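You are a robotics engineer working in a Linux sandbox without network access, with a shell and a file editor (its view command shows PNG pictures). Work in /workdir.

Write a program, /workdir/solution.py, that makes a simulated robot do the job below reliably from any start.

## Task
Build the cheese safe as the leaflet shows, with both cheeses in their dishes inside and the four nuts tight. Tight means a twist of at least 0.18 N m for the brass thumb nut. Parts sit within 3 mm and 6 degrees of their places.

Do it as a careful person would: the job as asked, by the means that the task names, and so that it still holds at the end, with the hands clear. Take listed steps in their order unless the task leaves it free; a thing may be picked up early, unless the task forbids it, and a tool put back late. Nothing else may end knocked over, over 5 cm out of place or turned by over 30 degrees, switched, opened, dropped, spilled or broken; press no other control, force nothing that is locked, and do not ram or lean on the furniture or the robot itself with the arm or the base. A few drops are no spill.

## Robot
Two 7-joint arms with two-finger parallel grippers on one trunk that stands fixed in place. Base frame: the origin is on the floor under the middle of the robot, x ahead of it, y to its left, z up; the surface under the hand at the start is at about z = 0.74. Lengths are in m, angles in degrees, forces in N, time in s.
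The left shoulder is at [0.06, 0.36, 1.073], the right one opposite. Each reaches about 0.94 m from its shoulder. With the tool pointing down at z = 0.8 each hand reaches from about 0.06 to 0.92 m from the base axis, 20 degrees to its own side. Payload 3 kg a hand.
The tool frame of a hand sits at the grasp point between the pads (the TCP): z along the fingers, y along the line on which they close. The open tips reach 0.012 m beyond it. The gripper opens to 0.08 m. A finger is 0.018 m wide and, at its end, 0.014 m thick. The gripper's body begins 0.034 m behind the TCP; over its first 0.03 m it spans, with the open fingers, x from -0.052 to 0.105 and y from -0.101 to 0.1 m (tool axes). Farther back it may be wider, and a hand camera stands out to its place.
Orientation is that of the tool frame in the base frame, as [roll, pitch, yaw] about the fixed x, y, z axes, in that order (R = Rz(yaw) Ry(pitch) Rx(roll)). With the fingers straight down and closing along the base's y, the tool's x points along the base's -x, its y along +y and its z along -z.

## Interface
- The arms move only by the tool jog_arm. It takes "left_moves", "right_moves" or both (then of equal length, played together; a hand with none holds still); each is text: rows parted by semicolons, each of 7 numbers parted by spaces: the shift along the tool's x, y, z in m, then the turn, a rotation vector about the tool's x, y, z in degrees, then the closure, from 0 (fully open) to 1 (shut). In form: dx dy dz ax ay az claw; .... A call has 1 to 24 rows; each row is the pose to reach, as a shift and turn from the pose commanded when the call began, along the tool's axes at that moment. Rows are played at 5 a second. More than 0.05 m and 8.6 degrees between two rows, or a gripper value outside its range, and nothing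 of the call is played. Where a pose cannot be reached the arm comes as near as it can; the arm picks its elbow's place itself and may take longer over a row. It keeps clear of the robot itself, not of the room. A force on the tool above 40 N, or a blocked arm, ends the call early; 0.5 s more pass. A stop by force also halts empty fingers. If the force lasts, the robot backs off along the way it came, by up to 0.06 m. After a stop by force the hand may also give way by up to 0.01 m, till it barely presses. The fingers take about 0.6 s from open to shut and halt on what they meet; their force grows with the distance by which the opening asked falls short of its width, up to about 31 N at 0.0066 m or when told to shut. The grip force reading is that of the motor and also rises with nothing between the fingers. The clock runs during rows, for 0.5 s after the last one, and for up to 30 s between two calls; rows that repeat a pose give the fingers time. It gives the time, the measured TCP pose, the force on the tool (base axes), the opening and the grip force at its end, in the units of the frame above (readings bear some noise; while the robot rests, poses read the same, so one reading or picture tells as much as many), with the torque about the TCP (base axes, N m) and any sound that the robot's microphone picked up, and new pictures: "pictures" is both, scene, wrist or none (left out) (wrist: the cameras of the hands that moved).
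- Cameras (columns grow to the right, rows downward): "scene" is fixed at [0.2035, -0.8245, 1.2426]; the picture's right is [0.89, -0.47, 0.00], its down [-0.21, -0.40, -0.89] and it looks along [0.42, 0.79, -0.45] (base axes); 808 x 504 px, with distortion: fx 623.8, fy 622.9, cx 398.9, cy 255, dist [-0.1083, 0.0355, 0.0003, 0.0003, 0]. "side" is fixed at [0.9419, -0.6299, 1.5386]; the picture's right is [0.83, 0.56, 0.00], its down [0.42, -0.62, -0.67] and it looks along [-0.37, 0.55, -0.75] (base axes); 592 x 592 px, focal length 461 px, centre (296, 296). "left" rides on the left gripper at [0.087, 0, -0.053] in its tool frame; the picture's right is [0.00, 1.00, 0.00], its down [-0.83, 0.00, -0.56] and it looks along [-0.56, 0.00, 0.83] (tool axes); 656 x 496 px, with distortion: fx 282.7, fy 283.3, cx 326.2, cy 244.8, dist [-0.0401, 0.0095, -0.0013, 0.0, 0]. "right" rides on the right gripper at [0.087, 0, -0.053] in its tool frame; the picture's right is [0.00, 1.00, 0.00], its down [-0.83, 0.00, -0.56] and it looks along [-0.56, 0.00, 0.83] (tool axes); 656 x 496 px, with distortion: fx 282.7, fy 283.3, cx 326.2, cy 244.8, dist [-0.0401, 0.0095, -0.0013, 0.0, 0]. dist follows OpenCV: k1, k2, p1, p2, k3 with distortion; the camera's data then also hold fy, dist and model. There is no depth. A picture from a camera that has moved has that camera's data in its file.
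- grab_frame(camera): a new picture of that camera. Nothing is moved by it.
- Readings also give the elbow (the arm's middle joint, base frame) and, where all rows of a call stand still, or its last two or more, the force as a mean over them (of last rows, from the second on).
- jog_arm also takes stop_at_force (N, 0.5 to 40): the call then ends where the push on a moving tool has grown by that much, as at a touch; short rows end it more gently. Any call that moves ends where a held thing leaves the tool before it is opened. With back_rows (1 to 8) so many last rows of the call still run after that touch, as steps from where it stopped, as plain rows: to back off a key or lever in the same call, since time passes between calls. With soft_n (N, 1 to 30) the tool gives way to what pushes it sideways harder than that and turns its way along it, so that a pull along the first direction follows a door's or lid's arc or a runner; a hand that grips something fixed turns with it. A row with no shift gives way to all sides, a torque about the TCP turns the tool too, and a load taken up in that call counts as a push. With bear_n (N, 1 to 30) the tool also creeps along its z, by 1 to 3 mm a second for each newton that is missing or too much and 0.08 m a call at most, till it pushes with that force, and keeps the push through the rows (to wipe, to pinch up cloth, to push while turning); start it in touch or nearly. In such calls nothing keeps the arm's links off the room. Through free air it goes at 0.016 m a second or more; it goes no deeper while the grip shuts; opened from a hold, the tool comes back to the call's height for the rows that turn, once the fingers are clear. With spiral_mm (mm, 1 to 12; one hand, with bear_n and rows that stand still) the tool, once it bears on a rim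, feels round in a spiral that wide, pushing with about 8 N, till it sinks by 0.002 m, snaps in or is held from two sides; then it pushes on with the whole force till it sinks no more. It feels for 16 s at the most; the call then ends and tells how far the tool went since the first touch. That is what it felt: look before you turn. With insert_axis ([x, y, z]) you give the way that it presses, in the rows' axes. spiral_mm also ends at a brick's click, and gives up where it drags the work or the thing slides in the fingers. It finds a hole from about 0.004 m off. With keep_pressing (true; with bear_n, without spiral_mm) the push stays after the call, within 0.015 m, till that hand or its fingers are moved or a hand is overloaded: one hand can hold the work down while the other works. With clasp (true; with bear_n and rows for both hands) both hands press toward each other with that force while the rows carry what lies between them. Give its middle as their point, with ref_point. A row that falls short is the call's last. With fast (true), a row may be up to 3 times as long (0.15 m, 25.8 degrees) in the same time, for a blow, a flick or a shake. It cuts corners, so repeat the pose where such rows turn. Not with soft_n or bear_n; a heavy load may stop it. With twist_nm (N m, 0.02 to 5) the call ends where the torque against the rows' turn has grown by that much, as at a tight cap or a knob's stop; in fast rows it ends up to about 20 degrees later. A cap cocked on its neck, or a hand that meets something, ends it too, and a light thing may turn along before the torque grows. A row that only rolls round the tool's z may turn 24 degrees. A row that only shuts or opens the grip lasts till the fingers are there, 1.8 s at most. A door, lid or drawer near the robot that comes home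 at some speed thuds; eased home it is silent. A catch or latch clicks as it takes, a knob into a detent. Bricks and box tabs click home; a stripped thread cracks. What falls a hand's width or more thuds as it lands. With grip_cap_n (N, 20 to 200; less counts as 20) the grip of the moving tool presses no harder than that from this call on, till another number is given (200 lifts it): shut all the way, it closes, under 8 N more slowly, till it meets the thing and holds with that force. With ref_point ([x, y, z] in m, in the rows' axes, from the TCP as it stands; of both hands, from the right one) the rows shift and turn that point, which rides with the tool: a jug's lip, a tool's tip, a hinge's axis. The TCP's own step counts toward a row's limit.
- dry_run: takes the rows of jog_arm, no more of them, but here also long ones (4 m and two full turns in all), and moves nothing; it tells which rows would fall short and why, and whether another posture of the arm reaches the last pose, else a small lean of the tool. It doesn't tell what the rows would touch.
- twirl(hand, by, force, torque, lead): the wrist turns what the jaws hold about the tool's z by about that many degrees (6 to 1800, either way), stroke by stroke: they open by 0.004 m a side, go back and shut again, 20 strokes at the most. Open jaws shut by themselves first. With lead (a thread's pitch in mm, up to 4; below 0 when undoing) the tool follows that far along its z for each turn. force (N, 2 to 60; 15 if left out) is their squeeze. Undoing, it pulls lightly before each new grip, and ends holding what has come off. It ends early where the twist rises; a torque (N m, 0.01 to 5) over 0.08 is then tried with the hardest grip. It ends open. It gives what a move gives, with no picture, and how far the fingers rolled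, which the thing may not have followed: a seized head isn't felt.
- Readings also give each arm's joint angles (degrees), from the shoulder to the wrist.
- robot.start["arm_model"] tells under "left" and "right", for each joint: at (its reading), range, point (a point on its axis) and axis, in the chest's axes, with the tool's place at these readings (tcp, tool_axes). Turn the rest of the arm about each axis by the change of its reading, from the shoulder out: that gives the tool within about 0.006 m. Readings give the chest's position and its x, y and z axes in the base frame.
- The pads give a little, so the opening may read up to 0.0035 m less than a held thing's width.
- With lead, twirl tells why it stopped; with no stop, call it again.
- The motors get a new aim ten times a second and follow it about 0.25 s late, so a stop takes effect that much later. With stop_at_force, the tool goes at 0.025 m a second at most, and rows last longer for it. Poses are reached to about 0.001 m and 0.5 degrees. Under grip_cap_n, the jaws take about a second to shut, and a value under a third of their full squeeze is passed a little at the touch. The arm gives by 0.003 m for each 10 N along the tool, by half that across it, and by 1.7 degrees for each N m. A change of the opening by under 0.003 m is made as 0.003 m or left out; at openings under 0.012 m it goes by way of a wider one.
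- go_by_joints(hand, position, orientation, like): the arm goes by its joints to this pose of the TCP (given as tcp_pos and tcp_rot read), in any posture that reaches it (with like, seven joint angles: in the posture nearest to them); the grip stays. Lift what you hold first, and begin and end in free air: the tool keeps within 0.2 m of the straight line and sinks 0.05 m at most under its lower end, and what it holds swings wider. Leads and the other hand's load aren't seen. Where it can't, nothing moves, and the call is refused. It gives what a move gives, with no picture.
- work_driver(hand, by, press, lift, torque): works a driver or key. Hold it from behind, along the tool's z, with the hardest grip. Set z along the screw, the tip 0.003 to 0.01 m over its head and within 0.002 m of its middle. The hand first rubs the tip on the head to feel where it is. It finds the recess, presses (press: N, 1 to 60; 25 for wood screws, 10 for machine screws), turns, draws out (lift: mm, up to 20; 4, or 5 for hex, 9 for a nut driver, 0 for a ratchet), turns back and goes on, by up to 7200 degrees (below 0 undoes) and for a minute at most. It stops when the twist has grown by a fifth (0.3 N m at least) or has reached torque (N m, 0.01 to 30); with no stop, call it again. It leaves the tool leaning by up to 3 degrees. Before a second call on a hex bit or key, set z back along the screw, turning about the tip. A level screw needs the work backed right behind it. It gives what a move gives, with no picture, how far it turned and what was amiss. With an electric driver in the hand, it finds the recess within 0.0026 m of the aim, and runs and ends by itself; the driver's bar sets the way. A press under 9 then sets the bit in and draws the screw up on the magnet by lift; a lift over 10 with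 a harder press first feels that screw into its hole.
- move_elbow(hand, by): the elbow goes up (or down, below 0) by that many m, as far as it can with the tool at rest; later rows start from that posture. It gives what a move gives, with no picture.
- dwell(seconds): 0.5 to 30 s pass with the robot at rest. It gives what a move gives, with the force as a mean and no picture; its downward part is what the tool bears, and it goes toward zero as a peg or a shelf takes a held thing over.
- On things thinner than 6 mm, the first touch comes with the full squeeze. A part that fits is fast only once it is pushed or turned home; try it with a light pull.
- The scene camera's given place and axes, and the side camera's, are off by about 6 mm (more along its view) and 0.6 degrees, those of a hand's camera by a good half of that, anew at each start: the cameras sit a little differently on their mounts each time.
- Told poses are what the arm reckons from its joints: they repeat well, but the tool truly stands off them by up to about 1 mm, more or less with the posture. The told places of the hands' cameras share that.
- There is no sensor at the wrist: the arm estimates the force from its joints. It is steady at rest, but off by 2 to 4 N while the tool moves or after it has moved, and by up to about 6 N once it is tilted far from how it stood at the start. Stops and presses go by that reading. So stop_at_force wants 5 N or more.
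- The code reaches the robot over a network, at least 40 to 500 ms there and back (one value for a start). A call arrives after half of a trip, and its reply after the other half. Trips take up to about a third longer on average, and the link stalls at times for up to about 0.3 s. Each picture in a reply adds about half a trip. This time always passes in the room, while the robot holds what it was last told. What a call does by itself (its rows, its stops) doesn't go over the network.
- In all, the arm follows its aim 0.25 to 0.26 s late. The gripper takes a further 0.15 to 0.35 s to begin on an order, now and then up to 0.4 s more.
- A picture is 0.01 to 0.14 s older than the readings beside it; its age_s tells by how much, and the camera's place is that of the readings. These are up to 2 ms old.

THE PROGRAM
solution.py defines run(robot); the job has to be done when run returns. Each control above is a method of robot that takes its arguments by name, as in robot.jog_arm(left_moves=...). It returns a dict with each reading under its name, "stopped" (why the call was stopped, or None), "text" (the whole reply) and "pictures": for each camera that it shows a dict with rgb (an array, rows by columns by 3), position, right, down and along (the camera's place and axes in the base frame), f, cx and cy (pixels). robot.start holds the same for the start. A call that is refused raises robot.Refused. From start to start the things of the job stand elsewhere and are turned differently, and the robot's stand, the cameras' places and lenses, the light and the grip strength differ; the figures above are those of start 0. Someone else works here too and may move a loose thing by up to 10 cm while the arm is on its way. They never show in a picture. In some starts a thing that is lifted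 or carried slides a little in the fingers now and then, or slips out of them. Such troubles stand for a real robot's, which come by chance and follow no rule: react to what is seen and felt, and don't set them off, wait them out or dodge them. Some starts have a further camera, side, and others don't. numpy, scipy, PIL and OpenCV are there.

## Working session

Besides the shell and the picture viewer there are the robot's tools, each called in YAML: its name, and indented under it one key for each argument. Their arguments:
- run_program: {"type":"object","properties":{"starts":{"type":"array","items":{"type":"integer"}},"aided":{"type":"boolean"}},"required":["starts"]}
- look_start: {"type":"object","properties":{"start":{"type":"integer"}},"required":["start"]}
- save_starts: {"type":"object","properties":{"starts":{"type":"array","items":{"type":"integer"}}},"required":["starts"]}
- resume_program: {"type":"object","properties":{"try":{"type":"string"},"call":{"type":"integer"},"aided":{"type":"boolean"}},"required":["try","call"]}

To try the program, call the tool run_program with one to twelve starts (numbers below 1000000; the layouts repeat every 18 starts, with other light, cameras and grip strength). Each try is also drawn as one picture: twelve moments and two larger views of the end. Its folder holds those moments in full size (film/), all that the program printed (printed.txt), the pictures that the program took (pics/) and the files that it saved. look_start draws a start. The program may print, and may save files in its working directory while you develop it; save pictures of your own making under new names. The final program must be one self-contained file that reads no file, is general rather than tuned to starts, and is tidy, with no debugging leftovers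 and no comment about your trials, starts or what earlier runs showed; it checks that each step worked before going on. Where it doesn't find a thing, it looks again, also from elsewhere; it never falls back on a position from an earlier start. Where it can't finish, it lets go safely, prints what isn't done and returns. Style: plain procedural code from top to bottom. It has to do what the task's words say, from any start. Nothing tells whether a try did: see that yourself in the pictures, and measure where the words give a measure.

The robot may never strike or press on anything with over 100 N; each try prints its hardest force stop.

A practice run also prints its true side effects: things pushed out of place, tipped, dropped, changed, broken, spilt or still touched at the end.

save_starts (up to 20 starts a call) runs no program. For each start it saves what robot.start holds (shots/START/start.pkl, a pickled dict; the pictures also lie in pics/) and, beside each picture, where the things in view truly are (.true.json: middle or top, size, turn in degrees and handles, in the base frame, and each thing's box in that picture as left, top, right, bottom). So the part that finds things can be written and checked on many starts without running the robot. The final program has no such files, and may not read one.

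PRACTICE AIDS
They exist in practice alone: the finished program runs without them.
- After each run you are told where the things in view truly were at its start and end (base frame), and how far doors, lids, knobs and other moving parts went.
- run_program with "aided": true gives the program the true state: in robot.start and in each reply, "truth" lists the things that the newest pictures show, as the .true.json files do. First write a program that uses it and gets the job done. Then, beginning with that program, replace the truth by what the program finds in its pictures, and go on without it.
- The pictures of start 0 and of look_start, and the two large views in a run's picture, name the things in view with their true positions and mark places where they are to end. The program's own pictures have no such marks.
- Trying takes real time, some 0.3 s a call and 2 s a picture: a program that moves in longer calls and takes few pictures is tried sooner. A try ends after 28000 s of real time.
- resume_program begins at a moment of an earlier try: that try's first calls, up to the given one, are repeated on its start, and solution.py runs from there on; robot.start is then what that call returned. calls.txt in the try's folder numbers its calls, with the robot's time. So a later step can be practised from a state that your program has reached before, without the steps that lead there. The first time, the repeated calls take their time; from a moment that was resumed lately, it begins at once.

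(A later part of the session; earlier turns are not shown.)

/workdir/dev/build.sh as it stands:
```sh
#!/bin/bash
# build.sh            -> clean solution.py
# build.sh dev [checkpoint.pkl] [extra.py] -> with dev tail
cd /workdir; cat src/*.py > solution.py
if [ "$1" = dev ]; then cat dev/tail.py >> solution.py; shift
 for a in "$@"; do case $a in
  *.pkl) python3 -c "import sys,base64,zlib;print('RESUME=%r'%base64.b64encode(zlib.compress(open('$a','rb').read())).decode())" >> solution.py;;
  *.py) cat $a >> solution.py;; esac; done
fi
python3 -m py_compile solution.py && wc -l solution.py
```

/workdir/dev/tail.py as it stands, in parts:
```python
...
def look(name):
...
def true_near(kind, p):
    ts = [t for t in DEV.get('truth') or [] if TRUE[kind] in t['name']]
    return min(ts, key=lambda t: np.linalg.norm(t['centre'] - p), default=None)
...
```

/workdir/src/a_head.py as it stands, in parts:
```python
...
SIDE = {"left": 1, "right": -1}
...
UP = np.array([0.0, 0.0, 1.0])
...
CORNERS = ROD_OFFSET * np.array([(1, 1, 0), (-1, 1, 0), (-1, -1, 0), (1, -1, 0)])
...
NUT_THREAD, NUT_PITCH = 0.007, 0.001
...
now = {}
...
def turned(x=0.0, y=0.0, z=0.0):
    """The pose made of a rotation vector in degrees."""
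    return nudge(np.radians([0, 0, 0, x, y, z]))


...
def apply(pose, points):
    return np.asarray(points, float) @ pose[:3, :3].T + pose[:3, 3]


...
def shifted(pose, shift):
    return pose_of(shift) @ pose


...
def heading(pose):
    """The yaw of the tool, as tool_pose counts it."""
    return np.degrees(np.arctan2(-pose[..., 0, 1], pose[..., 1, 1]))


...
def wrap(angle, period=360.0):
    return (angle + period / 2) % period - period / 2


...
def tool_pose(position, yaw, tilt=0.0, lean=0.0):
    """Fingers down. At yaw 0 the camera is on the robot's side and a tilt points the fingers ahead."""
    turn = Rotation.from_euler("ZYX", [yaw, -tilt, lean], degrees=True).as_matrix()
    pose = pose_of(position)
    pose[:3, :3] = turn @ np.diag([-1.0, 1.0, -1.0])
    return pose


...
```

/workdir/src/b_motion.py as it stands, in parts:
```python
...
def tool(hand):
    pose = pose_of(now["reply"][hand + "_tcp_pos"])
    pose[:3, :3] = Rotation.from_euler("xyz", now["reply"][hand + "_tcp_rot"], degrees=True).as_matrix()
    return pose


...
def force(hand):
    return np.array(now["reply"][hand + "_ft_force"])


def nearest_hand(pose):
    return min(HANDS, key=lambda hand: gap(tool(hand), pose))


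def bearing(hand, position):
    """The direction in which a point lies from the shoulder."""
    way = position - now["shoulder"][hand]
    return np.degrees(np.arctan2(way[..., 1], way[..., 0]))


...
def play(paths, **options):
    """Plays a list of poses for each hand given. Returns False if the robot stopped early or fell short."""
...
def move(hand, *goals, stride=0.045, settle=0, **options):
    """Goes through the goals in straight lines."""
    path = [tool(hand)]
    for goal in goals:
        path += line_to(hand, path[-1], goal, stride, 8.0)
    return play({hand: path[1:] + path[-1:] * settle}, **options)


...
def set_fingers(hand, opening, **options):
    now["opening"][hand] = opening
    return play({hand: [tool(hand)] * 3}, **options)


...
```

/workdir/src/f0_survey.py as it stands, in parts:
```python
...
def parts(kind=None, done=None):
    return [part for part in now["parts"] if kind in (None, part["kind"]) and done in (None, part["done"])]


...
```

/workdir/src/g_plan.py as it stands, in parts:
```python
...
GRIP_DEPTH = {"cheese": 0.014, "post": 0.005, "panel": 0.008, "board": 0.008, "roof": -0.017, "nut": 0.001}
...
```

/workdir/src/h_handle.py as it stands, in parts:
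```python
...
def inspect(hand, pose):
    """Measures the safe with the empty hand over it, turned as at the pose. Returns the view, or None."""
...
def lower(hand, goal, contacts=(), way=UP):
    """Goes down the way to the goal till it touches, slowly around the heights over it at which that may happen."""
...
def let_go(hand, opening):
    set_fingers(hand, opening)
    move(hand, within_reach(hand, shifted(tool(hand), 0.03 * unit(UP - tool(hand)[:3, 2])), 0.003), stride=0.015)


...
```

```bash
cd /workdir && ls runs | head -60 | tr '\n' ' '; ls runs/037_start611 | grep -v pkl; grep -n "^505\|^506" runs/037_start611/calls.txt; grep -rl "joints allow a turn" runs/*/printed.txt runs/*/log.txt 2>/dev/null | head -3; grep -rh "joints allow a turn" runs/00*/printed.txt runs/01*/printed.txt 2>/dev/null | head -3 | cut -c1-400
```

```text
002_start1 003_start0 004_start8 005_start0 006_start18 006_start19 006_start21 006_start22 007_start19 007_start22 008_start2 009_start11 009_start2 009_start8 010_start8 011_start8 012_start8 013_start8 014_start0 014_start1 014_start10 014_start3 015_start0 015_start1 015_start10 015_start3 016_start0 017_start0 018_start10 018_start3 019_start3 020_start112 020_start113 020_start114 020_start115 020_start117 020_start120 020_start121 020_start122 021_start115 021_start199 021_start200 021_start203 021_start206 021_start209 021_start210 021_start213 021_start214 021_start215 022_start301 022_start302 022_start303 022_start304 023_start120 023_start122 023_start301 023_start303 024_start214 025_start214 026_start214 calls.txt
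events.txt
film
film.png
log.txt
pics
printed.txt
solution.py
track.txt
505:505 1892.1 s twirl
506:506 1927.4 s twirl
runs/003_start0/printed.txt
runs/019_start3/printed.txt
runs/014_start0/log.txt
right joints allow a turn about the tool's z of: [0.0, 0.0]
left joints allow a turn about the tool's z of: [30.0, -160.0]
left joints allow a turn about the tool's z of: [30.0, -160.0]
```

```bash
cd /workdir && grep -n "CHECKPOINT tighten\|CHECKPOINT fit_part nut" runs/037_start611/log.txt | tr '\n' ' '; cat > dev/t_tight.py <<'E'
def resumed(robot):
    for nut in parts('nut')[:2]:
        corner = CORNERS[np.argmin(np.linalg.norm(apply(now["base"], CORNERS) - nut["pose"][:3, 3], axis=1))]
        top = nut["pose"][:3, 3] - GRIP_DEPTH["nut"] * UP
        hand = nearest_hand(nut['pose'])
        pose = tool_pose(top, bearing(hand, top) - 45 * SIDE[hand])
        inspect(hand, pose)
        goal = shifted(pose, (apply(now["base"], corner) - top) * (1, 1, 0))
        now["opening"][hand] = 0.045
        move(hand, shifted(goal, 0.04 * UP), shifted(goal, 0.02 * UP), settle=1); lower(hand, goal)
        def show(label):
            look(hand); t = true_near('nut', nut['pose'][:3, 3]); b = true_near('roof', now['base'][:3, 3]); r = now['reply']
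            print(label, 'roll %.1f' % wrap(heading(tool(hand)) - heading(goal)), 'T', np.round(r[hand + '_torque'], 3).tolist(), 'F', force(hand), 'grip', r[hand + '_grip_force'], 'nut', t['yaw'], 'roof', b and b['yaw'], (r['stopped'] or '')[:60])
        show('open')
        set_fingers(hand, 0.0, grip_cap_n=200); show('shut')
        for a in (2, 2, 2, 4, 4, 8, 8):
            move(hand, tool(hand) @ turned(z=a), settle=2); show('+%d' % a)
        for a in (-8, -8, -16, -16, -16):
            move(hand, tool(hand) @ turned(z=a), settle=2); show('%d' % a)
        for lim in (0.1, 0.2, 0.25, 0.3):
            set_fingers(hand, 0.045); move(hand, goal, settle=1); set_fingers(hand, 0.0)
            play({hand: [tool(hand) @ turned(z=a) for a in range(3, 61, 3)]}, twist_nm=lim); show('lim %.2f' % lim)
        let_go(hand, 0.045)
E
dev/build.sh dev runs/037_start611/cp$(grep "CHECKPOINT tighten" runs/037_start611/log.txt | sed -n 5p | sed 's/^\[//; s/\].*//').pkl dev/t_tight.py
```

```text
184:[357] CHECKPOINT fit_part nut t=782 195:[372] CHECKPOINT tighten nut t=808 203:[381] CHECKPOINT fit_part nut t=976 214:[396] CHECKPOINT tighten nut t=999 222:[405] CHECKPOINT fit_part nut t=1167 233:[420] CHECKPOINT tighten nut t=1191 241:[429] CHECKPOINT fit_part nut t=1361 253:[444] CHECKPOINT tighten nut t=1389 261:[453] CHECKPOINT tighten nut t=1556 267:[460] CHECKPOINT tighten nut t=1576 273:[467] CHECKPOINT tighten nut t=1620 279:[474] CHECKPOINT tighten nut t=1664 285:[481] CHECKPOINT tighten nut t=1706 291:[488] CHECKPOINT tighten nut t=1762 297:[495] CHECKPOINT tighten nut t=1803 303:[502] CHECKPOINT tighten nut t=1824 313:[510] CHECKPOINT tighten nut t=1931 321:[515] CHECKPOINT tighten nut t=1936 329:[520] CHECKPOINT tighten nut t=1942 337:[525] CHECKPOINT tighten nut t=1946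 345:[530] CHECKPOINT tighten nut t=1952 2215 solution.py
```

```bash
cd /workdir && cat dev/t_tight.py && sed -n 330,480p src/h_handle.py
```

```text
def resumed(robot):
    for nut in parts('nut')[:2]:
        corner = CORNERS[np.argmin(np.linalg.norm(apply(now["base"], CORNERS) - nut["pose"][:3, 3], axis=1))]
        top = nut["pose"][:3, 3] - GRIP_DEPTH["nut"] * UP
        hand = nearest_hand(nut['pose'])
        pose = tool_pose(top, bearing(hand, top) - 45 * SIDE[hand])
        inspect(hand, pose)
        goal = shifted(pose, (apply(now["base"], corner) - top) * (1, 1, 0))
        now["opening"][hand] = 0.045
        move(hand, shifted(goal, 0.04 * UP), shifted(goal, 0.02 * UP), settle=1); lower(hand, goal)
        def show(label):
            look(hand); t = true_near('nut', nut['pose'][:3, 3]); b = true_near('roof', now['base'][:3, 3]); r = now['reply']
            print(label, 'roll %.1f' % wrap(heading(tool(hand)) - heading(goal)), 'T', np.round(r[hand + '_torque'], 3).tolist(), 'F', force(hand), 'grip', r[hand + '_grip_force'], 'nut', t['yaw'], 'roof', b and b['yaw'], (r['stopped'] or '')[:60])
        show('open')
        set_fingers(hand, 0.0, grip_cap_n=200); show('shut')
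        for a in (2, 2, 2, 4, 4, 8, 8):
            move(hand, tool(hand) @ turned(z=a), settle=2); show('+%d' % a)
        for a in (-8, -8, -16, -16, -16):
            move(hand, tool(hand) @ turned(z=a), settle=2); show('%d' % a)
        for lim in (0.1, 0.2, 0.25, 0.3):
            set_fingers(hand, 0.045); move(hand, goal, settle=1); set_fingers(hand, 0.0)
            play({hand: [tool(hand) @ turned(z=a) for a in range(3, 61, 3)]}, twist_nm=lim); show('lim %.2f' % lim)
        let_go(hand, 0.045)
        if kind == "roof":
            inspect(min(HANDS, key=lambda hand: gap(rest_pose(hand), part["pose"])), tool_pose(UP, 0))
        if plan := plan_for(part, free_seats(kind), upright_grips(kind)):
            to_seat(part, plan)
        elif plan := plan_to_ease(part):
            if take(part, plan):
                set_down(part, plan, plan["target"])
        elif drags < DRAGS and drag(part):
            drags += 1
        else:
            return False


# ---------------------------------------------------------------- making room

def set_aside(part, keep_clear=()):
    """Moves a part to a free place on the table. Returns whether it got there."""
    now["tried"] = []
    for _ in range(ATTEMPTS):
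        plan = plan_to_ease(part, keep_clear)
        if plan and take(part, plan) and set_down(part, plan, plan["target"]):
            return True
        if not plan or part["lost"] and not find_again(part):
            break
    return False


def slide_base(place):
    """Slides the base toward the place by the rims of its dishes, where these meet."""
    pinches = [tool_pose((0, 0, DISH_FLOOR + 0.0135 + 0.002 * (tilt != 0)), yaw, tilt)
               for yaw in (90, 270) for tilt in TILTS[:5]]
    options = []
    for hand in HANDS:
        poses = [now["base"] @ pinch for pinch in pinches]
        costs = (pose_costs(hand, poses, 0.03, obstacles(), 0.1)
                 + pose_costs(hand, [place @ pinch for pinch in pinches], 0.03, now["fixtures"] + bodies(parts()), 0.1))
        options += [(cost, hand, pinch) for cost, pinch in zip(costs, pinches)]
    cost, hand, pinch = min(options, key=lambda option: option[0])
    if not np.isfinite(cost) or inspect(hand, now["base"] @ pinch) is None:
        return
    goal = now["base"] @ pinch
    now["opening"][hand] = 0.03
    above = within_reach(hand, raised(goal, TABLE + 0.2))
    if move(hand, above, shifted(goal, 0.025 * UP), settle=1) and lower(hand, goal):
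        set_fingers(hand, 0.0, grip_cap_n=200)
        if holding(hand, 0.01):
            move(hand, shifted(goal, (place - now["base"])[:3, 3] * (1, 1, 0)), stride=0.01, stop_at_force=25)
            move_safe(pose_of((tool(hand) - goal)[:3, 3] * (1, 1, 0)))
    let_go(hand, 0.03)
    inspect(hand, tool(hand))


def arrange():
    """Brings the base within easy reach of both hands, and moves parts that are in its way or would be shut in."""
    place = shifted(now["base"], best_shift())
    for _ in range(4):
        shift = (place - now["base"])[:3, 3]
        if gap(place, now["base"]) > 0.012 and all(set_aside(part, swept(shift)) for part in in_the_way(shift)):
            slide_base(place)
    for part in parts("roof") + parts("nut"):
        if trouble_beside(now["base"], ways_to_take(part)) > AWKWARD:
            set_aside(part)


# ---------------------------------------------------------------- tightening a nut

TWIST = 0.3


def tighten(nut):
    """Screws down a nut on its rod. Returns how far the fingers rolled till the full twist, or None if it isn't down."""
    corner = CORNERS[np.argmin(np.linalg.norm(apply(now["base"], CORNERS) - nut["pose"][:3, 3], axis=1))]
    top = nut["pose"][:3, 3] - GRIP_DEPTH["nut"] * UP
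    poses = {hand: tool_pose(top, bearing(hand, top) - 45 * SIDE[hand]) for hand in HANDS}
    costs = {hand: pose_costs(hand, poses[hand], 0.045, [], 0.05)[0] for hand in HANDS}
    hand = min(HANDS, key=lambda hand: costs[hand] + 3 * gap(tool(hand), nut["pose"]))
    if gap(tool(hand), now["base"]) > 0.15 and inspect(hand, poses[hand]) is None:
        return None
    goal = shifted(poses[hand], (apply(now["base"], corner) - top) * (1, 1, 0))
    now["opening"][hand], rolled = 0.045, None
    if move(hand, shifted(goal, 0.04 * UP), shifted(goal, 0.02 * UP), settle=1) and lower(hand, goal):
        for _ in range(5):
            now["reply"] = now["robot"].twirl(hand=hand, by=1800, lead=1000 * NUT_PITCH, torque=TWIST, force=30)
            if "twist" in (now["reply"]["stopped"] or ""):
                rolled = abs(now["reply"]["fingers rolled"])
            if now["reply"]["stopped"] or tool(hand)[2, 3] < TABLE + ROOF_TOP + 0.0125:
                break
    let_go(hand, 0.045)
    view = inspect(hand, tool(hand))
    if view is None:
        return None
    down = now["base"] @ pose_of(corner + (ROOF_TOP + NUT_HEIGHT) * UP)
    pose, share = fit([view], nut_outline, scan([view], nut_outline, [down], np.arange(-2, 12)[:, None] * 0.001 * UP),
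                      (0.0007, 0.0007, 0.002, 0, 0, 0), (3, 2, 1.5))
    nut["pose"] = shifted(down, (pose - down)[2, 3] * UP)
    return rolled if share > 0.4 and (pose - down)[2, 3] < 0.002 else None


def make_sure(nut):
    """Returns whether the nut is tight: it hardly turns any more, or bears the full twist three times running."""
    stalls = 0
    for _ in range(6):
        rolled = tighten(nut)
        stalls = 0 if rolled is None else stalls + 1
        if stalls == 3 or stalls and rolled < 45:
            return True
    return False
```

resume_program:
  try: "037_start611"
  call: 453
  aided: true

```text
start 611: the program ran to its end; ended at 1680 s after 106 calls; force stops 0; side effects: none; picture: runs/038_start611/film.png
truly, at the start (base frame, m): cheese safe base middle [0.665, -0.078, 0.813], turned -88.0 degrees; corner post middle [0.567, 0.288, 0.802], turned -95.0 degrees; corner post middle [0.562, 0.23, 0.802], turned -95.0 degrees; corner post middle [0.557, 0.172, 0.802], turned -5.0 degrees; corner post middle [0.551, 0.114, 0.802], turned 85.0 degrees; gauze panel middle [0.699, 0.247, 0.798], turned -113.0 degrees; gauze panel middle [0.743, 0.229, 0.798], turned -113.0 degrees; gauze panel middle [0.787, 0.21, 0.798], turned -113.0 degrees; back board middle [0.832, 0.192, 0.798], turned -113.0 degrees; small cured cheese middle [0.495, -0.155, 0.759], turned 133.0 degrees; small cured cheese middle [0.665, -0.532, 0.759], turned -129.0 degrees; cheese safe roof middle [0.719, -0.331, 0.758], turned -96.0 degrees; brass thumb nut middle [0.444, -0.4, 0.748], turned 66.0 degrees; brass thumb nut middle [0.536, -0.609, 0.748], turned -48.0 degrees; brass thumb nut middle [0.468, -0.245, 0.748], turned -9.0 degrees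; brass thumb nut middle [0.812, 0.049, 0.748], turned -37.0 degrees
truly, at the end (base frame, m): cheese safe base middle [0.567, -0.042, 0.813], turned -87.0 degrees; corner post middle [0.652, -0.12, 0.812], turned 93.0 degrees; corner post middle [0.488, -0.128, 0.812], turned 3.0 degrees; corner post middle [0.48, 0.037, 0.812], turned -87.0 degrees; corner post middle [0.645, 0.044, 0.812], turned -177.0 degrees; gauze panel middle [0.571, -0.123, 0.814], turned -177.0 degrees; gauze panel middle [0.563, 0.04, 0.814], turned 2.0 degrees; gauze panel middle [0.485, -0.046, 0.814], turned -87.0 degrees; back board middle [0.649, -0.038, 0.814], turned -87.0 degrees; small cured cheese middle [0.566, -0.009, 0.783], turned -166.0 degrees; small cured cheese middle [0.568, -0.074, 0.783], turned -156.0 degrees; cheese safe roof middle [0.567, -0.043, 0.88], turned -87.0 degrees; brass thumb nut middle [0.489, -0.127, 0.88], turned 90.0 degrees; brass thumb nut middle [0.645, 0.044, 0.88], turned -8.0 degrees; brass thumb nut middle [0.652, -0.12, 0.88], turned -3.0 degrees; brass thumb nut middle [0.481, 0.036, 0.88], turned -22.0 degrees
9] F [2.6 0.9 2.7] grip 21.8 nut -4.0 roof -87.0 
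+2 roll -1.9 T [-0.04, 0.34, -0.18] F [ 3.6 -1.3  4. ] grip 22.0 nut -4.0 roof -87.0 
+2 roll -3.6 T [0.01, 0.2, 0.07] F [ 4.5 -1.   3.4] grip 21.9 nut -4.0 roof -87.0 
+2 roll -5.3 T [-0.05, 0.18, 0.31] F [0.9 0.2 4.6] grip 22.2 nut -5.0 roof -87.0 
+4 roll -9.4 T [-0.08, 0.11, 0.12] F [ 1.1 -1.1  1.8] grip 21.9 nut -7.0 roof -87.0 
+4 roll -13.2 T [-0.35, 0.0, 0.13] F [3.2 2.  2.8] grip 21.8 nut -7.0 roof -87.0 
+8 roll -21.6 T [0.12, 0.18, -0.01] F [-1.6 -2.6  2.8] grip 21.6 nut -7.0 roof -87.0 
+8 roll -29.9 T [-0.05, 0.26, -0.19] F [ 1.9 -0.2  2.9] grip 21.8 nut -7.0 roof -87.0 
-8 roll -22.0 T [-0.22, 0.04, -0.03] F [1.2 0.4 2.3] grip 22.1 nut -7.0 roof -87.0 
-8 roll -13.8 T [-0.23, 0.19, 0.02] F [2.1 0.4 4. ] grip 21.9 nut -7.0 roof -87.0 
-16 roll 1.8 T [0.05, 0.3, -0.36] F [ 0.2 -0.3  3.9] grip 22.3 nut 1.0 roof -87.0 
-16 roll 18.4 T [-0.2, -0.02, 0.1] F [-0.9 -1.   3.2] grip 22.4 nut 17.0 roof -87.0 
-16 roll 33.9 T [0.01, 0.2, -0.07] F [ 0.  -0.8  4.5] grip 21.8 nut 33.0 roof -87.0 
lim 0.10 roll -22.8 T [0.03, 0.38, -0.16] F [ 3.5 -0.5  2.5] grip 22.2 nut 21.0 roof -87.0 stopped in row 9 (right hand): the torque grew by the amount
lim 0.20 roll -17.3 T [0.03, 0.07, -0.14] F [ 0.1 -1.6  4.2] grip 22.1 nut 11.0 roof -87.0 stopped in row 7 (right hand): the torque grew by the amount
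lim 0.25 roll -48.0 T [0.0, 0.23, -0.16] F [1.4 0.8 3.1] grip 20.0 nut -3.0 roof -87.0 stopped in row 17 (right hand): the torque grew by the amoun
lim 0.30 roll -2.7 T [-0.21, 0.16, -0.13] F [ 4.7 -0.2  3. ] grip 22.1 nut -3.0 roof -87.0 stopped in row 3 (right hand): the torque grew by the amount
[488] jog_arm STOPPED stopped in row 4 (right hand): the torque grew by the amount asked; the commanded pose is now the measured one
[493] jog_arm STOPPED stopped in row 5 (right hand): the torque grew by the amount asked; the commanded pose is now the measured one
[498] jog_arm STOPPED stopped in row 18 (right hand): the torque grew by the amount asked; the commanded pose is now the measured one
[503] jog_arm STOPPED stopped in row 4 (right hand): the torque grew by the amount asked; the commanded pose is now the measured one
[541] jog_arm STOPPED stopped in row 9 (right hand): the torque grew by the amount asked; the commanded pose is now the measured one
[546] jog_arm STOPPED stopped in row 7 (right hand): the torque grew by the amount asked; the commanded pose is now the measured one
END t=1680 calls 559 views 38 cpu 1
```

```bash
cd /workdir && cut -c1-200 runs/038_start611/printed.txt | head -40; grep -n -i "twirl" runs/037_start611/log.txt | cut -c1-330 | head -40
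```

```text
open roll 0.3 T [-0.14, 0.14, -0.01] F [1.4 0.6 1.7] grip 0.0 nut 88.0 roof -87.0 
shut roll 0.2 T [-0.12, 0.05, -0.02] F [0.3 1.3 2.4] grip 22.1 nut 88.0 roof -87.0 
+2 roll -1.7 T [0.21, 0.06, -0.03] F [ 0.5 -2.2  3.4] grip 22.0 nut 88.0 roof -87.0 
+2 roll -3.5 T [0.05, 0.08, -0.06] F [-0.3 -1.2  3.7] grip 21.9 nut 88.0 roof -87.0 
+2 roll -5.5 T [-0.03, 0.3, -0.2] F [2.  0.3 1.2] grip 21.8 nut 88.0 roof -87.0 
+4 roll -9.1 T [-0.01, 0.07, 0.38] F [-0.8  0.   4. ] grip 22.1 nut 87.0 roof -87.0 
+4 roll -13.0 T [0.09, 0.25, 0.39] F [2.3 0.8 2.5] grip 21.9 nut 84.0 roof -87.0 
+8 roll -21.3 T [0.25, 0.14, 0.08] F [ 1.4 -1.   3.6] grip 22.5 nut 84.0 roof -87.0 
+8 roll -29.5 T [-0.16, -0.03, 0.04] F [ 1.9 -1.5  2.3] grip 22.3 nut 83.0 roof -87.0 
-8 roll -21.5 T [-0.22, 0.12, -0.11] F [ 1.7 -0.4  0.8] grip 22.0 nut 83.0 roof -87.0 
-8 roll -13.5 T [0.14, 0.26, 0.25] F [ 0.8 -1.   2.4] grip 22.2 nut 83.0 roof -87.0 
-16 roll 2.2 T [-0.04, -0.1, -0.11] F [0.7 0.2 2.1] grip 21.9 nut 98.0 roof -87.0 
-16 roll 18.3 T [0.0, 0.29, 0.02] F [ 2.4 -0.8  3.8] grip 21.8 nut 114.0 roof -87.0 
-16 roll 34.1 T [-0.22, 0.3, -0.22] F [3.3 1.1 3.1] grip 22.2 nut 130.0 roof -87.0 
lim 0.10 roll -6.5 T [-0.2, 0.12, -0.1] F [1.1 1.8 3. ] grip 22.3 nut 123.0 roof -87.0 stopped in row 4 (right hand): the torque grew by the amount
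lim 0.20 roll -10.7 T [0.07, 0.37, -0.1] F [ 2.6 -0.8  3. ] grip 22.1 nut 112.0 roof -87.0 stopped in row 5 (right hand): the torque grew by the amount
lim 0.25 roll -48.5 T [0.02, 0.17, -0.3] F [1.  0.7 4.8] grip 18.1 nut 92.0 roof -87.0 stopped in row 18 (right hand): the torque grew by the amoun
lim 0.30 roll -5.6 T [0.13, -0.22, -0.19] F [ 0.9 -2.   3.5] grip 22.2 nut 90.0 roof -87.0 stopped in row 4 (right hand): the torque grew by the amount
open roll -0.1 T [-0.14, 0.17, 0.08] F [ 1.4 -0.6  0.8] grip 0.1 nut -4.0 roof -87.0 
shut roll -0.3 T [-0.25, 0.03, -0.19] F [2.6 0.9 2.7] grip 21.8 nut -4.0 roof -87.0 
+2 roll -1.9 T [-0.04, 0.34, -0.18] F [ 3.6 -1.3  4. ] grip 22.0 nut -4.0 roof -87.0 
+2 roll -3.6 T [0.01, 0.2, 0.07] F [ 4.5 -1.   3.4] grip 21.9 nut -4.0 roof -87.0 
+2 roll -5.3 T [-0.05, 0.18, 0.31] F [0.9 0.2 4.6] grip 22.2 nut -5.0 roof -87.0 
+4 roll -9.4 T [-0.08, 0.11, 0.12] F [ 1.1 -1.1  1.8] grip 21.9 nut -7.0 roof -87.0 
+4 roll -13.2 T [-0.35, 0.0, 0.13] F [3.2 2.  2.8] grip 21.8 nut -7.0 roof -87.0 
+8 roll -21.6 T [0.12, 0.18, -0.01] F [-1.6 -2.6  2.8] grip 21.6 nut -7.0 roof -87.0 
+8 roll -29.9 T [-0.05, 0.26, -0.19] F [ 1.9 -0.2  2.9] grip 21.8 nut -7.0 roof -87.0 
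-8 roll -22.0 T [-0.22, 0.04, -0.03] F [1.2 0.4 2.3] grip 22.1 nut -7.0 roof -87.0 
-8 roll -13.8 T [-0.23, 0.19, 0.02] F [2.1 0.4 4. ] grip 21.9 nut -7.0 roof -87.0 
-16 roll 1.8 T [0.05, 0.3, -0.36] F [ 0.2 -0.3  3.9] grip 22.3 nut 1.0 roof -87.0 
-16 roll 18.4 T [-0.2, -0.02, 0.1] F [-0.9 -1.   3.2] grip 22.4 nut 17.0 roof -87.0 
-16 roll 33.9 T [0.01, 0.2, -0.07] F [ 0.  -0.8  4.5] grip 21.8 nut 33.0 roof -87.0 
lim 0.10 roll -22.8 T [0.03, 0.38, -0.16] F [ 3.5 -0.5  2.5] grip 22.2 nut 21.0 roof -87.0 stopped in row 9 (right hand): the torque grew by the amount
lim 0.20 roll -17.3 T [0.03, 0.07, -0.14] F [ 0.1 -1.6  4.2] grip 22.1 nut 11.0 roof -87.0 stopped in row 7 (right hand): the torque grew by the amount
lim 0.25 roll -48.0 T [0.0, 0.23, -0.16] F [1.4 0.8 3.1] grip 20.0 nut -3.0 roof -87.0 stopped in row 17 (right hand): the torque grew by the amoun
lim 0.30 roll -2.7 T [-0.21, 0.16, -0.13] F [ 4.7 -0.2  3. ] grip 22.1 nut -3.0 roof -87.0 stopped in row 3 (right hand): the torque grew by the amount
[488] jog_arm STOPPED stopped in row 4 (right hand): the torque grew by the amount asked; the commanded pose is now the measured one
[493] jog_arm STOPPED stopped in row 5 (right hand): the torque grew by the amount asked; the commanded pose is now the measured one
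[498] jog_arm STOPPED stopped in row 18 (right hand): the torque grew by the amount asked; the commanded pose is now the measured one
[503] jog_arm STOPPED stopped in row 4 (right hand): the torque grew by the amount asked; the commanded pose is now the measured one
196:[375] twirl ['fingers rolled: 1050.0', 'strokes: 7']
197:[376] twirl ['fingers rolled: 890.0', 'strokes: 6']
198:[377] twirl stop: the twist at the wrist rose to the torque asked for {'fingers rolled': 249.0}
199:[377] twirl ['fingers rolled: 249.0', 'strokes: 4']
215:[399] twirl ['fingers rolled: 1070.0', 'strokes: 7']
216:[400] twirl ['fingers rolled: 900.0', 'strokes: 6']
217:[401] twirl stop: the twist at the wrist rose to the torque asked for {'fingers rolled': 249.0}
218:[401] twirl ['fingers rolled: 249.0', 'strokes: 4']
234:[423] twirl ['fingers rolled: 1050.0', 'strokes: 7']
235:[424] twirl ['fingers rolled: 930.0', 'strokes: 6']
236:[425] twirl stop: the twist at the wrist rose to the torque asked for {'fingers rolled': 223.0}
237:[425] twirl ['fingers rolled: 223.0', 'strokes: 4']
254:[447] twirl ['fingers rolled: 1060.0', 'strokes: 7']
255:[448] twirl ['fingers rolled: 900.0', 'strokes: 6']
256:[449] twirl stop: the twist at the wrist rose to the torque asked for {'fingers rolled': 223.0}
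257:[449] twirl ['fingers rolled: 223.0', 'strokes: 4']
262:[456] twirl stop: the twist at the wrist rose to the torque asked for {'fingers rolled': 11.0}
263:[456] twirl ['fingers rolled: 11.0', 'strokes: 2']
268:[463] twirl stop: the twist at the wrist rose to the torque asked for {'fingers rolled': 210.0}
269:[463] twirl ['fingers rolled: 210.0', 'strokes: 5']
274:[470] twirl stop: the twist at the wrist rose to the torque asked for {'fingers rolled': 207.0}
275:[470] twirl ['fingers rolled: 207.0', 'strokes: 5']
280:[477] twirl stop: the twist at the wrist rose to the torque asked for {'fingers rolled': 206.0}
281:[477] twirl ['fingers rolled: 206.0', 'strokes: 5']
286:[484] twirl stop: the twist at the wrist rose to the torque asked for {'fingers rolled': 334.0}
287:[484] twirl ['fingers rolled: 334.0', 'strokes: 7']
292:[491] twirl stop: the twist at the wrist rose to the torque asked for {'fingers rolled': 182.0}
293:[491] twirl ['fingers rolled: 182.0', 'strokes: 5']
298:[498] twirl stop: the twist at the wrist rose to the torque asked for {'fingers rolled': 2.0}
299:[498] twirl ['fingers rolled: 2.0', 'strokes: 2']
304:[505] twirl ['fingers rolled: 354.0', 'strokes: 11']
305:[506] EVENT twirl STOPPED the arm has no room for the strokes
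306:[506] twirl ['fingers rolled: 2.0', 'strokes: 5']
```

```bash
cd /workdir && cat src/z_run.py && cat src/b_motion.py
```

```text
# ---------------------------------------------------------------- the job

STEPS = {"cheese": "cheeses", "post": "corner posts", "board": "back board", "panel": "gauze panels", "roof": "roof",
         "nut": "thumb nuts"}


def begin(robot):
    start = robot.start
    now.update(robot=robot, reply=start, parts=[], fixtures=[], tried=[], tight=0)
    now["opening"] = {hand: OPEN for hand in HANDS}
    now["ends"] = {hand: NEAREST_END for hand in HANDS}
    now["balance"] = {hand: np.ones(3, np.float32) for hand in HANDS}
    now["shoulder"] = {hand: np.add(start["arm_model"][hand]["point"][0], start["chest position"]) for hand in HANDS}
    now["mount"] = {hand: inverse(tool(hand)) @ camera_pose(start["pictures"][hand]) for hand in HANDS}


def build():
    """Follows the leaflet's steps as far as they succeed. A part that fails gets a second turn after the others."""
    for kind in STEPS:
        for part in parts(kind) * 2:
            if not part["done"] and fit_part(part) and kind == "nut":
                tighten(part)
        if parts(kind, False):
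            return
    now["tight"] = sum(make_sure(nut) for nut in parts("nut"))


def withdraw(hand):
    """Lowers what the hand may still hold till it rests on something, lets go of it and takes the hand clear."""
    if now["opening"][hand] == 0 and width(hand) > 0.003:
        lower(hand, shifted(tool(hand), (TABLE + FINGER_TIP - tool(hand)[2, 3]) * UP))
        let_go(hand, min(OPEN, width(hand) + 0.02))
    rest(hand)


def run(robot):
    begin(robot)
    try:
        if survey(robot.start):
            arrange()
            build()
    except robot.Refused as reason:
        print("The robot refused a call:", reason)
    for hand in HANDS:
        withdraw(hand)
    undone = [name for kind, name in STEPS.items() if parts(kind, False) or not parts(kind)]
    if now["tight"] < len(CORNERS):
        undone.append("tightening %d of the nuts" % (len(CORNERS) - now["tight"]))
    print("Not done: " + ", ".join(undone) if undone else "The cheese safe is built.")
# ---------------------------------------------------------------- moving the arms

def tool(hand):
    pose = pose_of(now["reply"][hand + "_tcp_pos"])
    pose[:3, :3] = Rotation.from_euler("xyz", now["reply"][hand + "_tcp_rot"], degrees=True).as_matrix()
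    return pose


def width(hand):
    return now["reply"][hand + "_gripper_width"]


def force(hand):
    return np.array(now["reply"][hand + "_ft_force"])


def nearest_hand(pose):
    return min(HANDS, key=lambda hand: gap(tool(hand), pose))


def bearing(hand, position):
    """The direction in which a point lies from the shoulder."""
    way = position - now["shoulder"][hand]
    return np.degrees(np.arctan2(way[..., 1], way[..., 0]))


def wrist_turn(hand, pose):
    """How far the last joint is from the middle of its range at this pose."""
    return wrap(heading(pose) - bearing(hand, pose[..., :3, 3]) + 45 * SIDE[hand])


def line_to(hand, start, goal, stride, turn):
    """Poses along a straight line. The wrist turns the way that its range allows."""
    swing = (wrist_turn(hand, goal) - wrist_turn(hand, start)
             + wrap(bearing(hand, goal[:3, 3]) - bearing(hand, start[:3, 3])))
    rest = Rotation.from_matrix(start[:3, :3].T @ turned(z=-swing)[:3, :3] @ goal[:3, :3]).as_rotvec()
    shift = goal[:3, 3] - start[:3, 3]
    count = int(np.ceil(max(np.linalg.norm(shift) / stride, np.hypot(swing, np.degrees(np.linalg.norm(rest))) / turn,
                            1e-6)))
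    poses = []
    for share in np.arange(1, count + 1) / count:
        pose = pose_of(start[:3, 3] + share * shift, share * swing)
        pose[:3, :3] = pose[:3, :3] @ start[:3, :3] @ Rotation.from_rotvec(share * rest).as_matrix()
        poses.append(pose)
    return poses


def rows_text(hand, start, poses):
    rows = []
    for pose in poses:
        step = inverse(start) @ pose
        turn = Rotation.from_matrix(step[:3, :3]).as_rotvec(degrees=True)
        rows.append(" ".join("%.5f" % value for value in (*step[:3, 3], *turn, 1 - now["opening"][hand] / OPEN)))
    return ";".join(rows)


def play(paths, **options):
    """Plays a list of poses for each hand given. Returns False if the robot stopped early or fell short."""
    count = max(len(path) for path in paths.values())
    paths = {hand: path + path[-1:] * (count - len(path)) for hand, path in paths.items()}
    starts = {hand: tool(hand) for hand in paths}
    for first in range(0, count, 20):
        rows = {hand + "_moves": rows_text(hand, starts[hand], path[first:first + 20]) for hand, path in paths.items()}
        now["reply"] = now["robot"].jog_arm(**rows, **options)
        starts = {hand: path[min(first + 20, count) - 1] for hand, path in paths.items()}
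        if now["reply"]["stopped"] or any(distance(tool(hand), pose) > 0.015 for hand, pose in starts.items()):
            return False
    return True


def move(hand, *goals, stride=0.045, settle=0, **options):
    """Goes through the goals in straight lines."""
    path = [tool(hand)]
    for goal in goals:
        path += line_to(hand, path[-1], goal, stride, 8.0)
    return play({hand: path[1:] + path[-1:] * settle}, **options)


def move_both(goals, settle=0):
    paths = {hand: line_to(hand, tool(hand), goal, 0.045, 8.0) for hand, goal in goals.items()}
    return play({hand: path + path[-1:] * settle for hand, path in paths.items()})


def set_fingers(hand, opening, **options):
    now["opening"][hand] = opening
    return play({hand: [tool(hand)] * 3}, **options)


def raised(pose, height):
    return shifted(pose, (0, 0, max(0.0, height - pose[2, 3])))


def off_the_walls(pose):
    """The pose, drawn in from the table's ends, where a wall may stand."""
    y = pose[1, 3]
    return shifted(pose, (0, np.clip(y, 0.15 - now["ends"]["right"], now["ends"]["left"] - 0.15) - y, 0))


def rest_pose(hand):
    return off_the_walls(tool_pose((0.42, 0.44 * SIDE[hand], TABLE + 0.37), 0))


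def forearm_at(hand, pose):
    """The wrist and the forearm's direction with the elbow up, and by how much the arm could stretch further."""
    shoulder, axis = now["shoulder"][hand], pose[..., :3, 2]
    flange = pose[..., :3, 3] - WRIST_TO_TCP * axis
    forearm = flange - shoulder
    for _ in range(2):
        wrist = flange - WRIST_OFFSET * unit(forearm - dot(forearm, axis) * axis)
        span = np.linalg.norm(wrist - shoulder, axis=-1, keepdims=True)
        along = (wrist - shoulder) / span
        cosine = (span ** 2 + FOREARM ** 2 - UPPER_ARM ** 2) / (2 * span * FOREARM)
        bend = FOREARM_SKEW + np.arccos(np.minimum(1, cosine))
        forearm = np.cos(bend) * along - np.sin(bend) * unit(UP - along[..., 2:] * along)
    return wrist, forearm, UPPER_ARM + FOREARM - span[..., 0]


def spare_reach(hand, pose):
    return forearm_at(hand, pose)[2]


def within_reach(hand, pose, spare=0.01):
    """The pose, drawn toward the shoulder or pushed away from it if need be."""
    for _ in range(4):
        room = spare_reach(hand, pose)
        lack = np.clip(room, spare, UPPER_ARM + FOREARM - FOLDED) - room
        pose = shifted(pose, lack * unit((now["shoulder"][hand] - pose[:3, 3]) * (1, 1, 0)))
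    return pose


def hand_balls(opening):
    """Fingers, hand and camera as balls in the tool's frame, the six of the fingers first: x, y, z and radius."""
    balls = [(0, sign * (opening / 2 + out), z, radius) for sign in (1, -1)
             for out, z, radius in ((0.007, 0.002, 0.009), (0.011, -0.012, 0.011), (0.015, -0.026, 0.013))]
    balls += [(x, y, z, 0.024) for y in np.linspace(-0.08, 0.08, 9)
              for x, z in ((0, -0.058), (0.01, -0.09), (-0.01, -0.09))]
    balls += [(-0.034, 0, -0.056, 0.022), (0.091, 0, -0.067, 0.024), (0.055, 0, -0.09, 0.02), (0, 0, -0.135, 0.05),
              (0, 0, -0.185, 0.07), (0, 0, -0.24, 0.065)]
    return np.array(balls)


def arm_balls(hand, poses, openings):
    """The middles of the balls of hand, wrist and forearm at each pose, and their radii."""
    shut = hand_balls(0.0)
    balls = shut + np.reshape(openings, (-1, 1, 1)) * (hand_balls(1.0) - shut)
    wrist, forearm, _ = forearm_at(hand, poses)
    axes = np.stack([forearm, unit(np.cross(forearm, poses[:, :3, 2]))], 1)
    arm = np.array([(0, 0, 0.06), (0, 0.078, 0.064), (-0.075, 0.08, 0.05), (-0.14, 0.06, 0.055), (-0.21, 0.02, 0.065),
                    (-0.29, 0, 0.065)])
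    middles = np.hstack([apply_each(poses, balls[..., :3]), wrist[:, None] + arm[:, :2] @ axes])
    return middles, np.r_[shut[:, 3], arm[:, 2]]


def clearances(hand, poses, openings, solids):
    """How far each of the arm's balls is from the table and the boxes, at each pose."""
    middles, radii = arm_balls(hand, np.array(poses), openings)
    return np.min([middles[..., 2] - TABLE] + [box_distance(solid, middles) for solid in solids], 0) - radii


def straighten(hand):
    """Brings an elbow that has wandered aside back up, with the hand high over the table."""
    if abs(now["reply"][hand + "_joint angles"][2]) < 40:
        return
    move(hand, within_reach(hand, raised(tool(hand), TRAVEL_HEIGHT + 0.05)))
    position, side = tool(hand)[:3, 3], SIDE[hand]
    posture = [-side * bearing(hand, position), 0, 0, 120, 0, 55, side * wrist_turn(hand, tool(hand)) - 45]
    try:
        now["reply"] = now["robot"].go_by_joints(hand=hand, position=position.tolist(), like=np.array(posture).tolist(),
                                                 orientation=now["reply"][hand + "_tcp_rot"])
    except now["robot"].Refused:
        now["reply"] = now["robot"].move_elbow(hand=hand, by=0.2)


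def go_over(hand, goal, load=None):
    """Goes to the goal over everything on the table. The load is points, in the tool's frame, of what it carries."""
    if load is None:
        straighten(hand)
    for height in TRAVEL_HEIGHT + 0.03 * np.arange(5):
        ends = [within_reach(hand, raised(pose, height)) for pose in (tool(hand), goal)]
        path = line_to(hand, *ends, 0.03, 8.0)
        carried = apply_each(np.array(path), np.zeros((1, 3)) if load is None else load)
        if (clearances(hand, path, OPEN, now["fixtures"]).min() > 0.02
                and all(box_distance(solid, carried).min() > 0.03 for solid in now["fixtures"])):
            break
    return move(hand, *ends, goal, settle=1)


def rest(hand):
    if gap(tool(hand), rest_pose(hand)) > 0.02:
        go_over(hand, rest_pose(hand))


def travel(hand, goal, load=None):
    """Sends the other arm to its resting place, then goes to the goal. Close to things, it feels its way down."""
    rest(OTHER[hand])
    descent = [within_reach(hand, shifted(goal, height * UP), 0.003) for height in np.arange(0.14, 0, -0.01)] + [goal]
    close = clearances(hand, descent, now["opening"][hand], obstacles()).min(1) < 0.012
    if not close.any():
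        return go_over(hand, goal, load)
    return (go_over(hand, descent[max(0, close.argmax() - 1)], load)
            and move(hand, goal, settle=1, stop_at_force=2 * TOUCH))
```

```bash
cd /workdir && cat > dev/t_tight.py <<'EOF'
def resumed(robot):
    for nut in parts('nut')[:2]:
        corner = CORNERS[np.argmin(np.linalg.norm(apply(now["base"], CORNERS) - nut["pose"][:3, 3], axis=1))]
        top = nut["pose"][:3, 3] - GRIP_DEPTH["nut"] * UP
        hand = nearest_hand(nut['pose'])
        pose = tool_pose(top, bearing(hand, top) - 45 * SIDE[hand])
        inspect(hand, pose)
        goal = shifted(pose, (apply(now["base"], corner) - top) * (1, 1, 0))
        now["opening"][hand] = 0.045
        move(hand, shifted(goal, 0.04 * UP), shifted(goal, 0.02 * UP), settle=1); lower(hand, goal)
        def show(label):
            r = now['reply']; look(hand); t = true_near('nut', nut['pose'][:3, 3]); b = true_near('roof', now['base'][:3, 3])
            print(label, 'rolled', r.get('fingers rolled'), 'strokes', r.get('strokes'), 'nut', t['yaw'], 'z %.4f' % tool(hand)[2, 3], 'roof', b and b['yaw'], 'j', np.round(r[hand + '_joint angles']).astype(int).tolist(), (r['stopped'] or '')[:60])
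        def home():
            set_fingers(hand, 0.045); move(hand, goal, settle=1)
        show('open')
        if nut is parts('nut')[0]: print(true_near('nut', nut['pose'][:3, 3]))
        for t in (0.05, 0.1, 0.15, 0.2, 0.25, 0.3, 0.2, 0.25):
            set_fingers(hand, 0.0, grip_cap_n=200)
            move(hand, tool(hand) @ turned(z=-75), settle=1); home()
            set_fingers(hand, 0.0, grip_cap_n=200)
            move(hand, tool(hand) @ turned(z=-75), settle=1); home(); show('  undone')
            now["reply"] = robot.twirl(hand=hand, by=500, lead=1000 * NUT_PITCH, torque=t, force=30); show('t %.2f' % t)
            home()
        let_go(hand, 0.045)
EOF
dev/build.sh dev runs/037_start611/cp453.pkl dev/t_tight.py; grep -n "NUT_" src/a_head.py
```

```text
2217 solution.py
31:NUT_RADIUS, NUT_COLLAR, NUT_HOLE, NUT_HEIGHT, NUT_KNURL = 0.0132, 0.008, 0.0033, 0.016, 0.011
32:NUT_THREAD, NUT_PITCH = 0.007, 0.001
```

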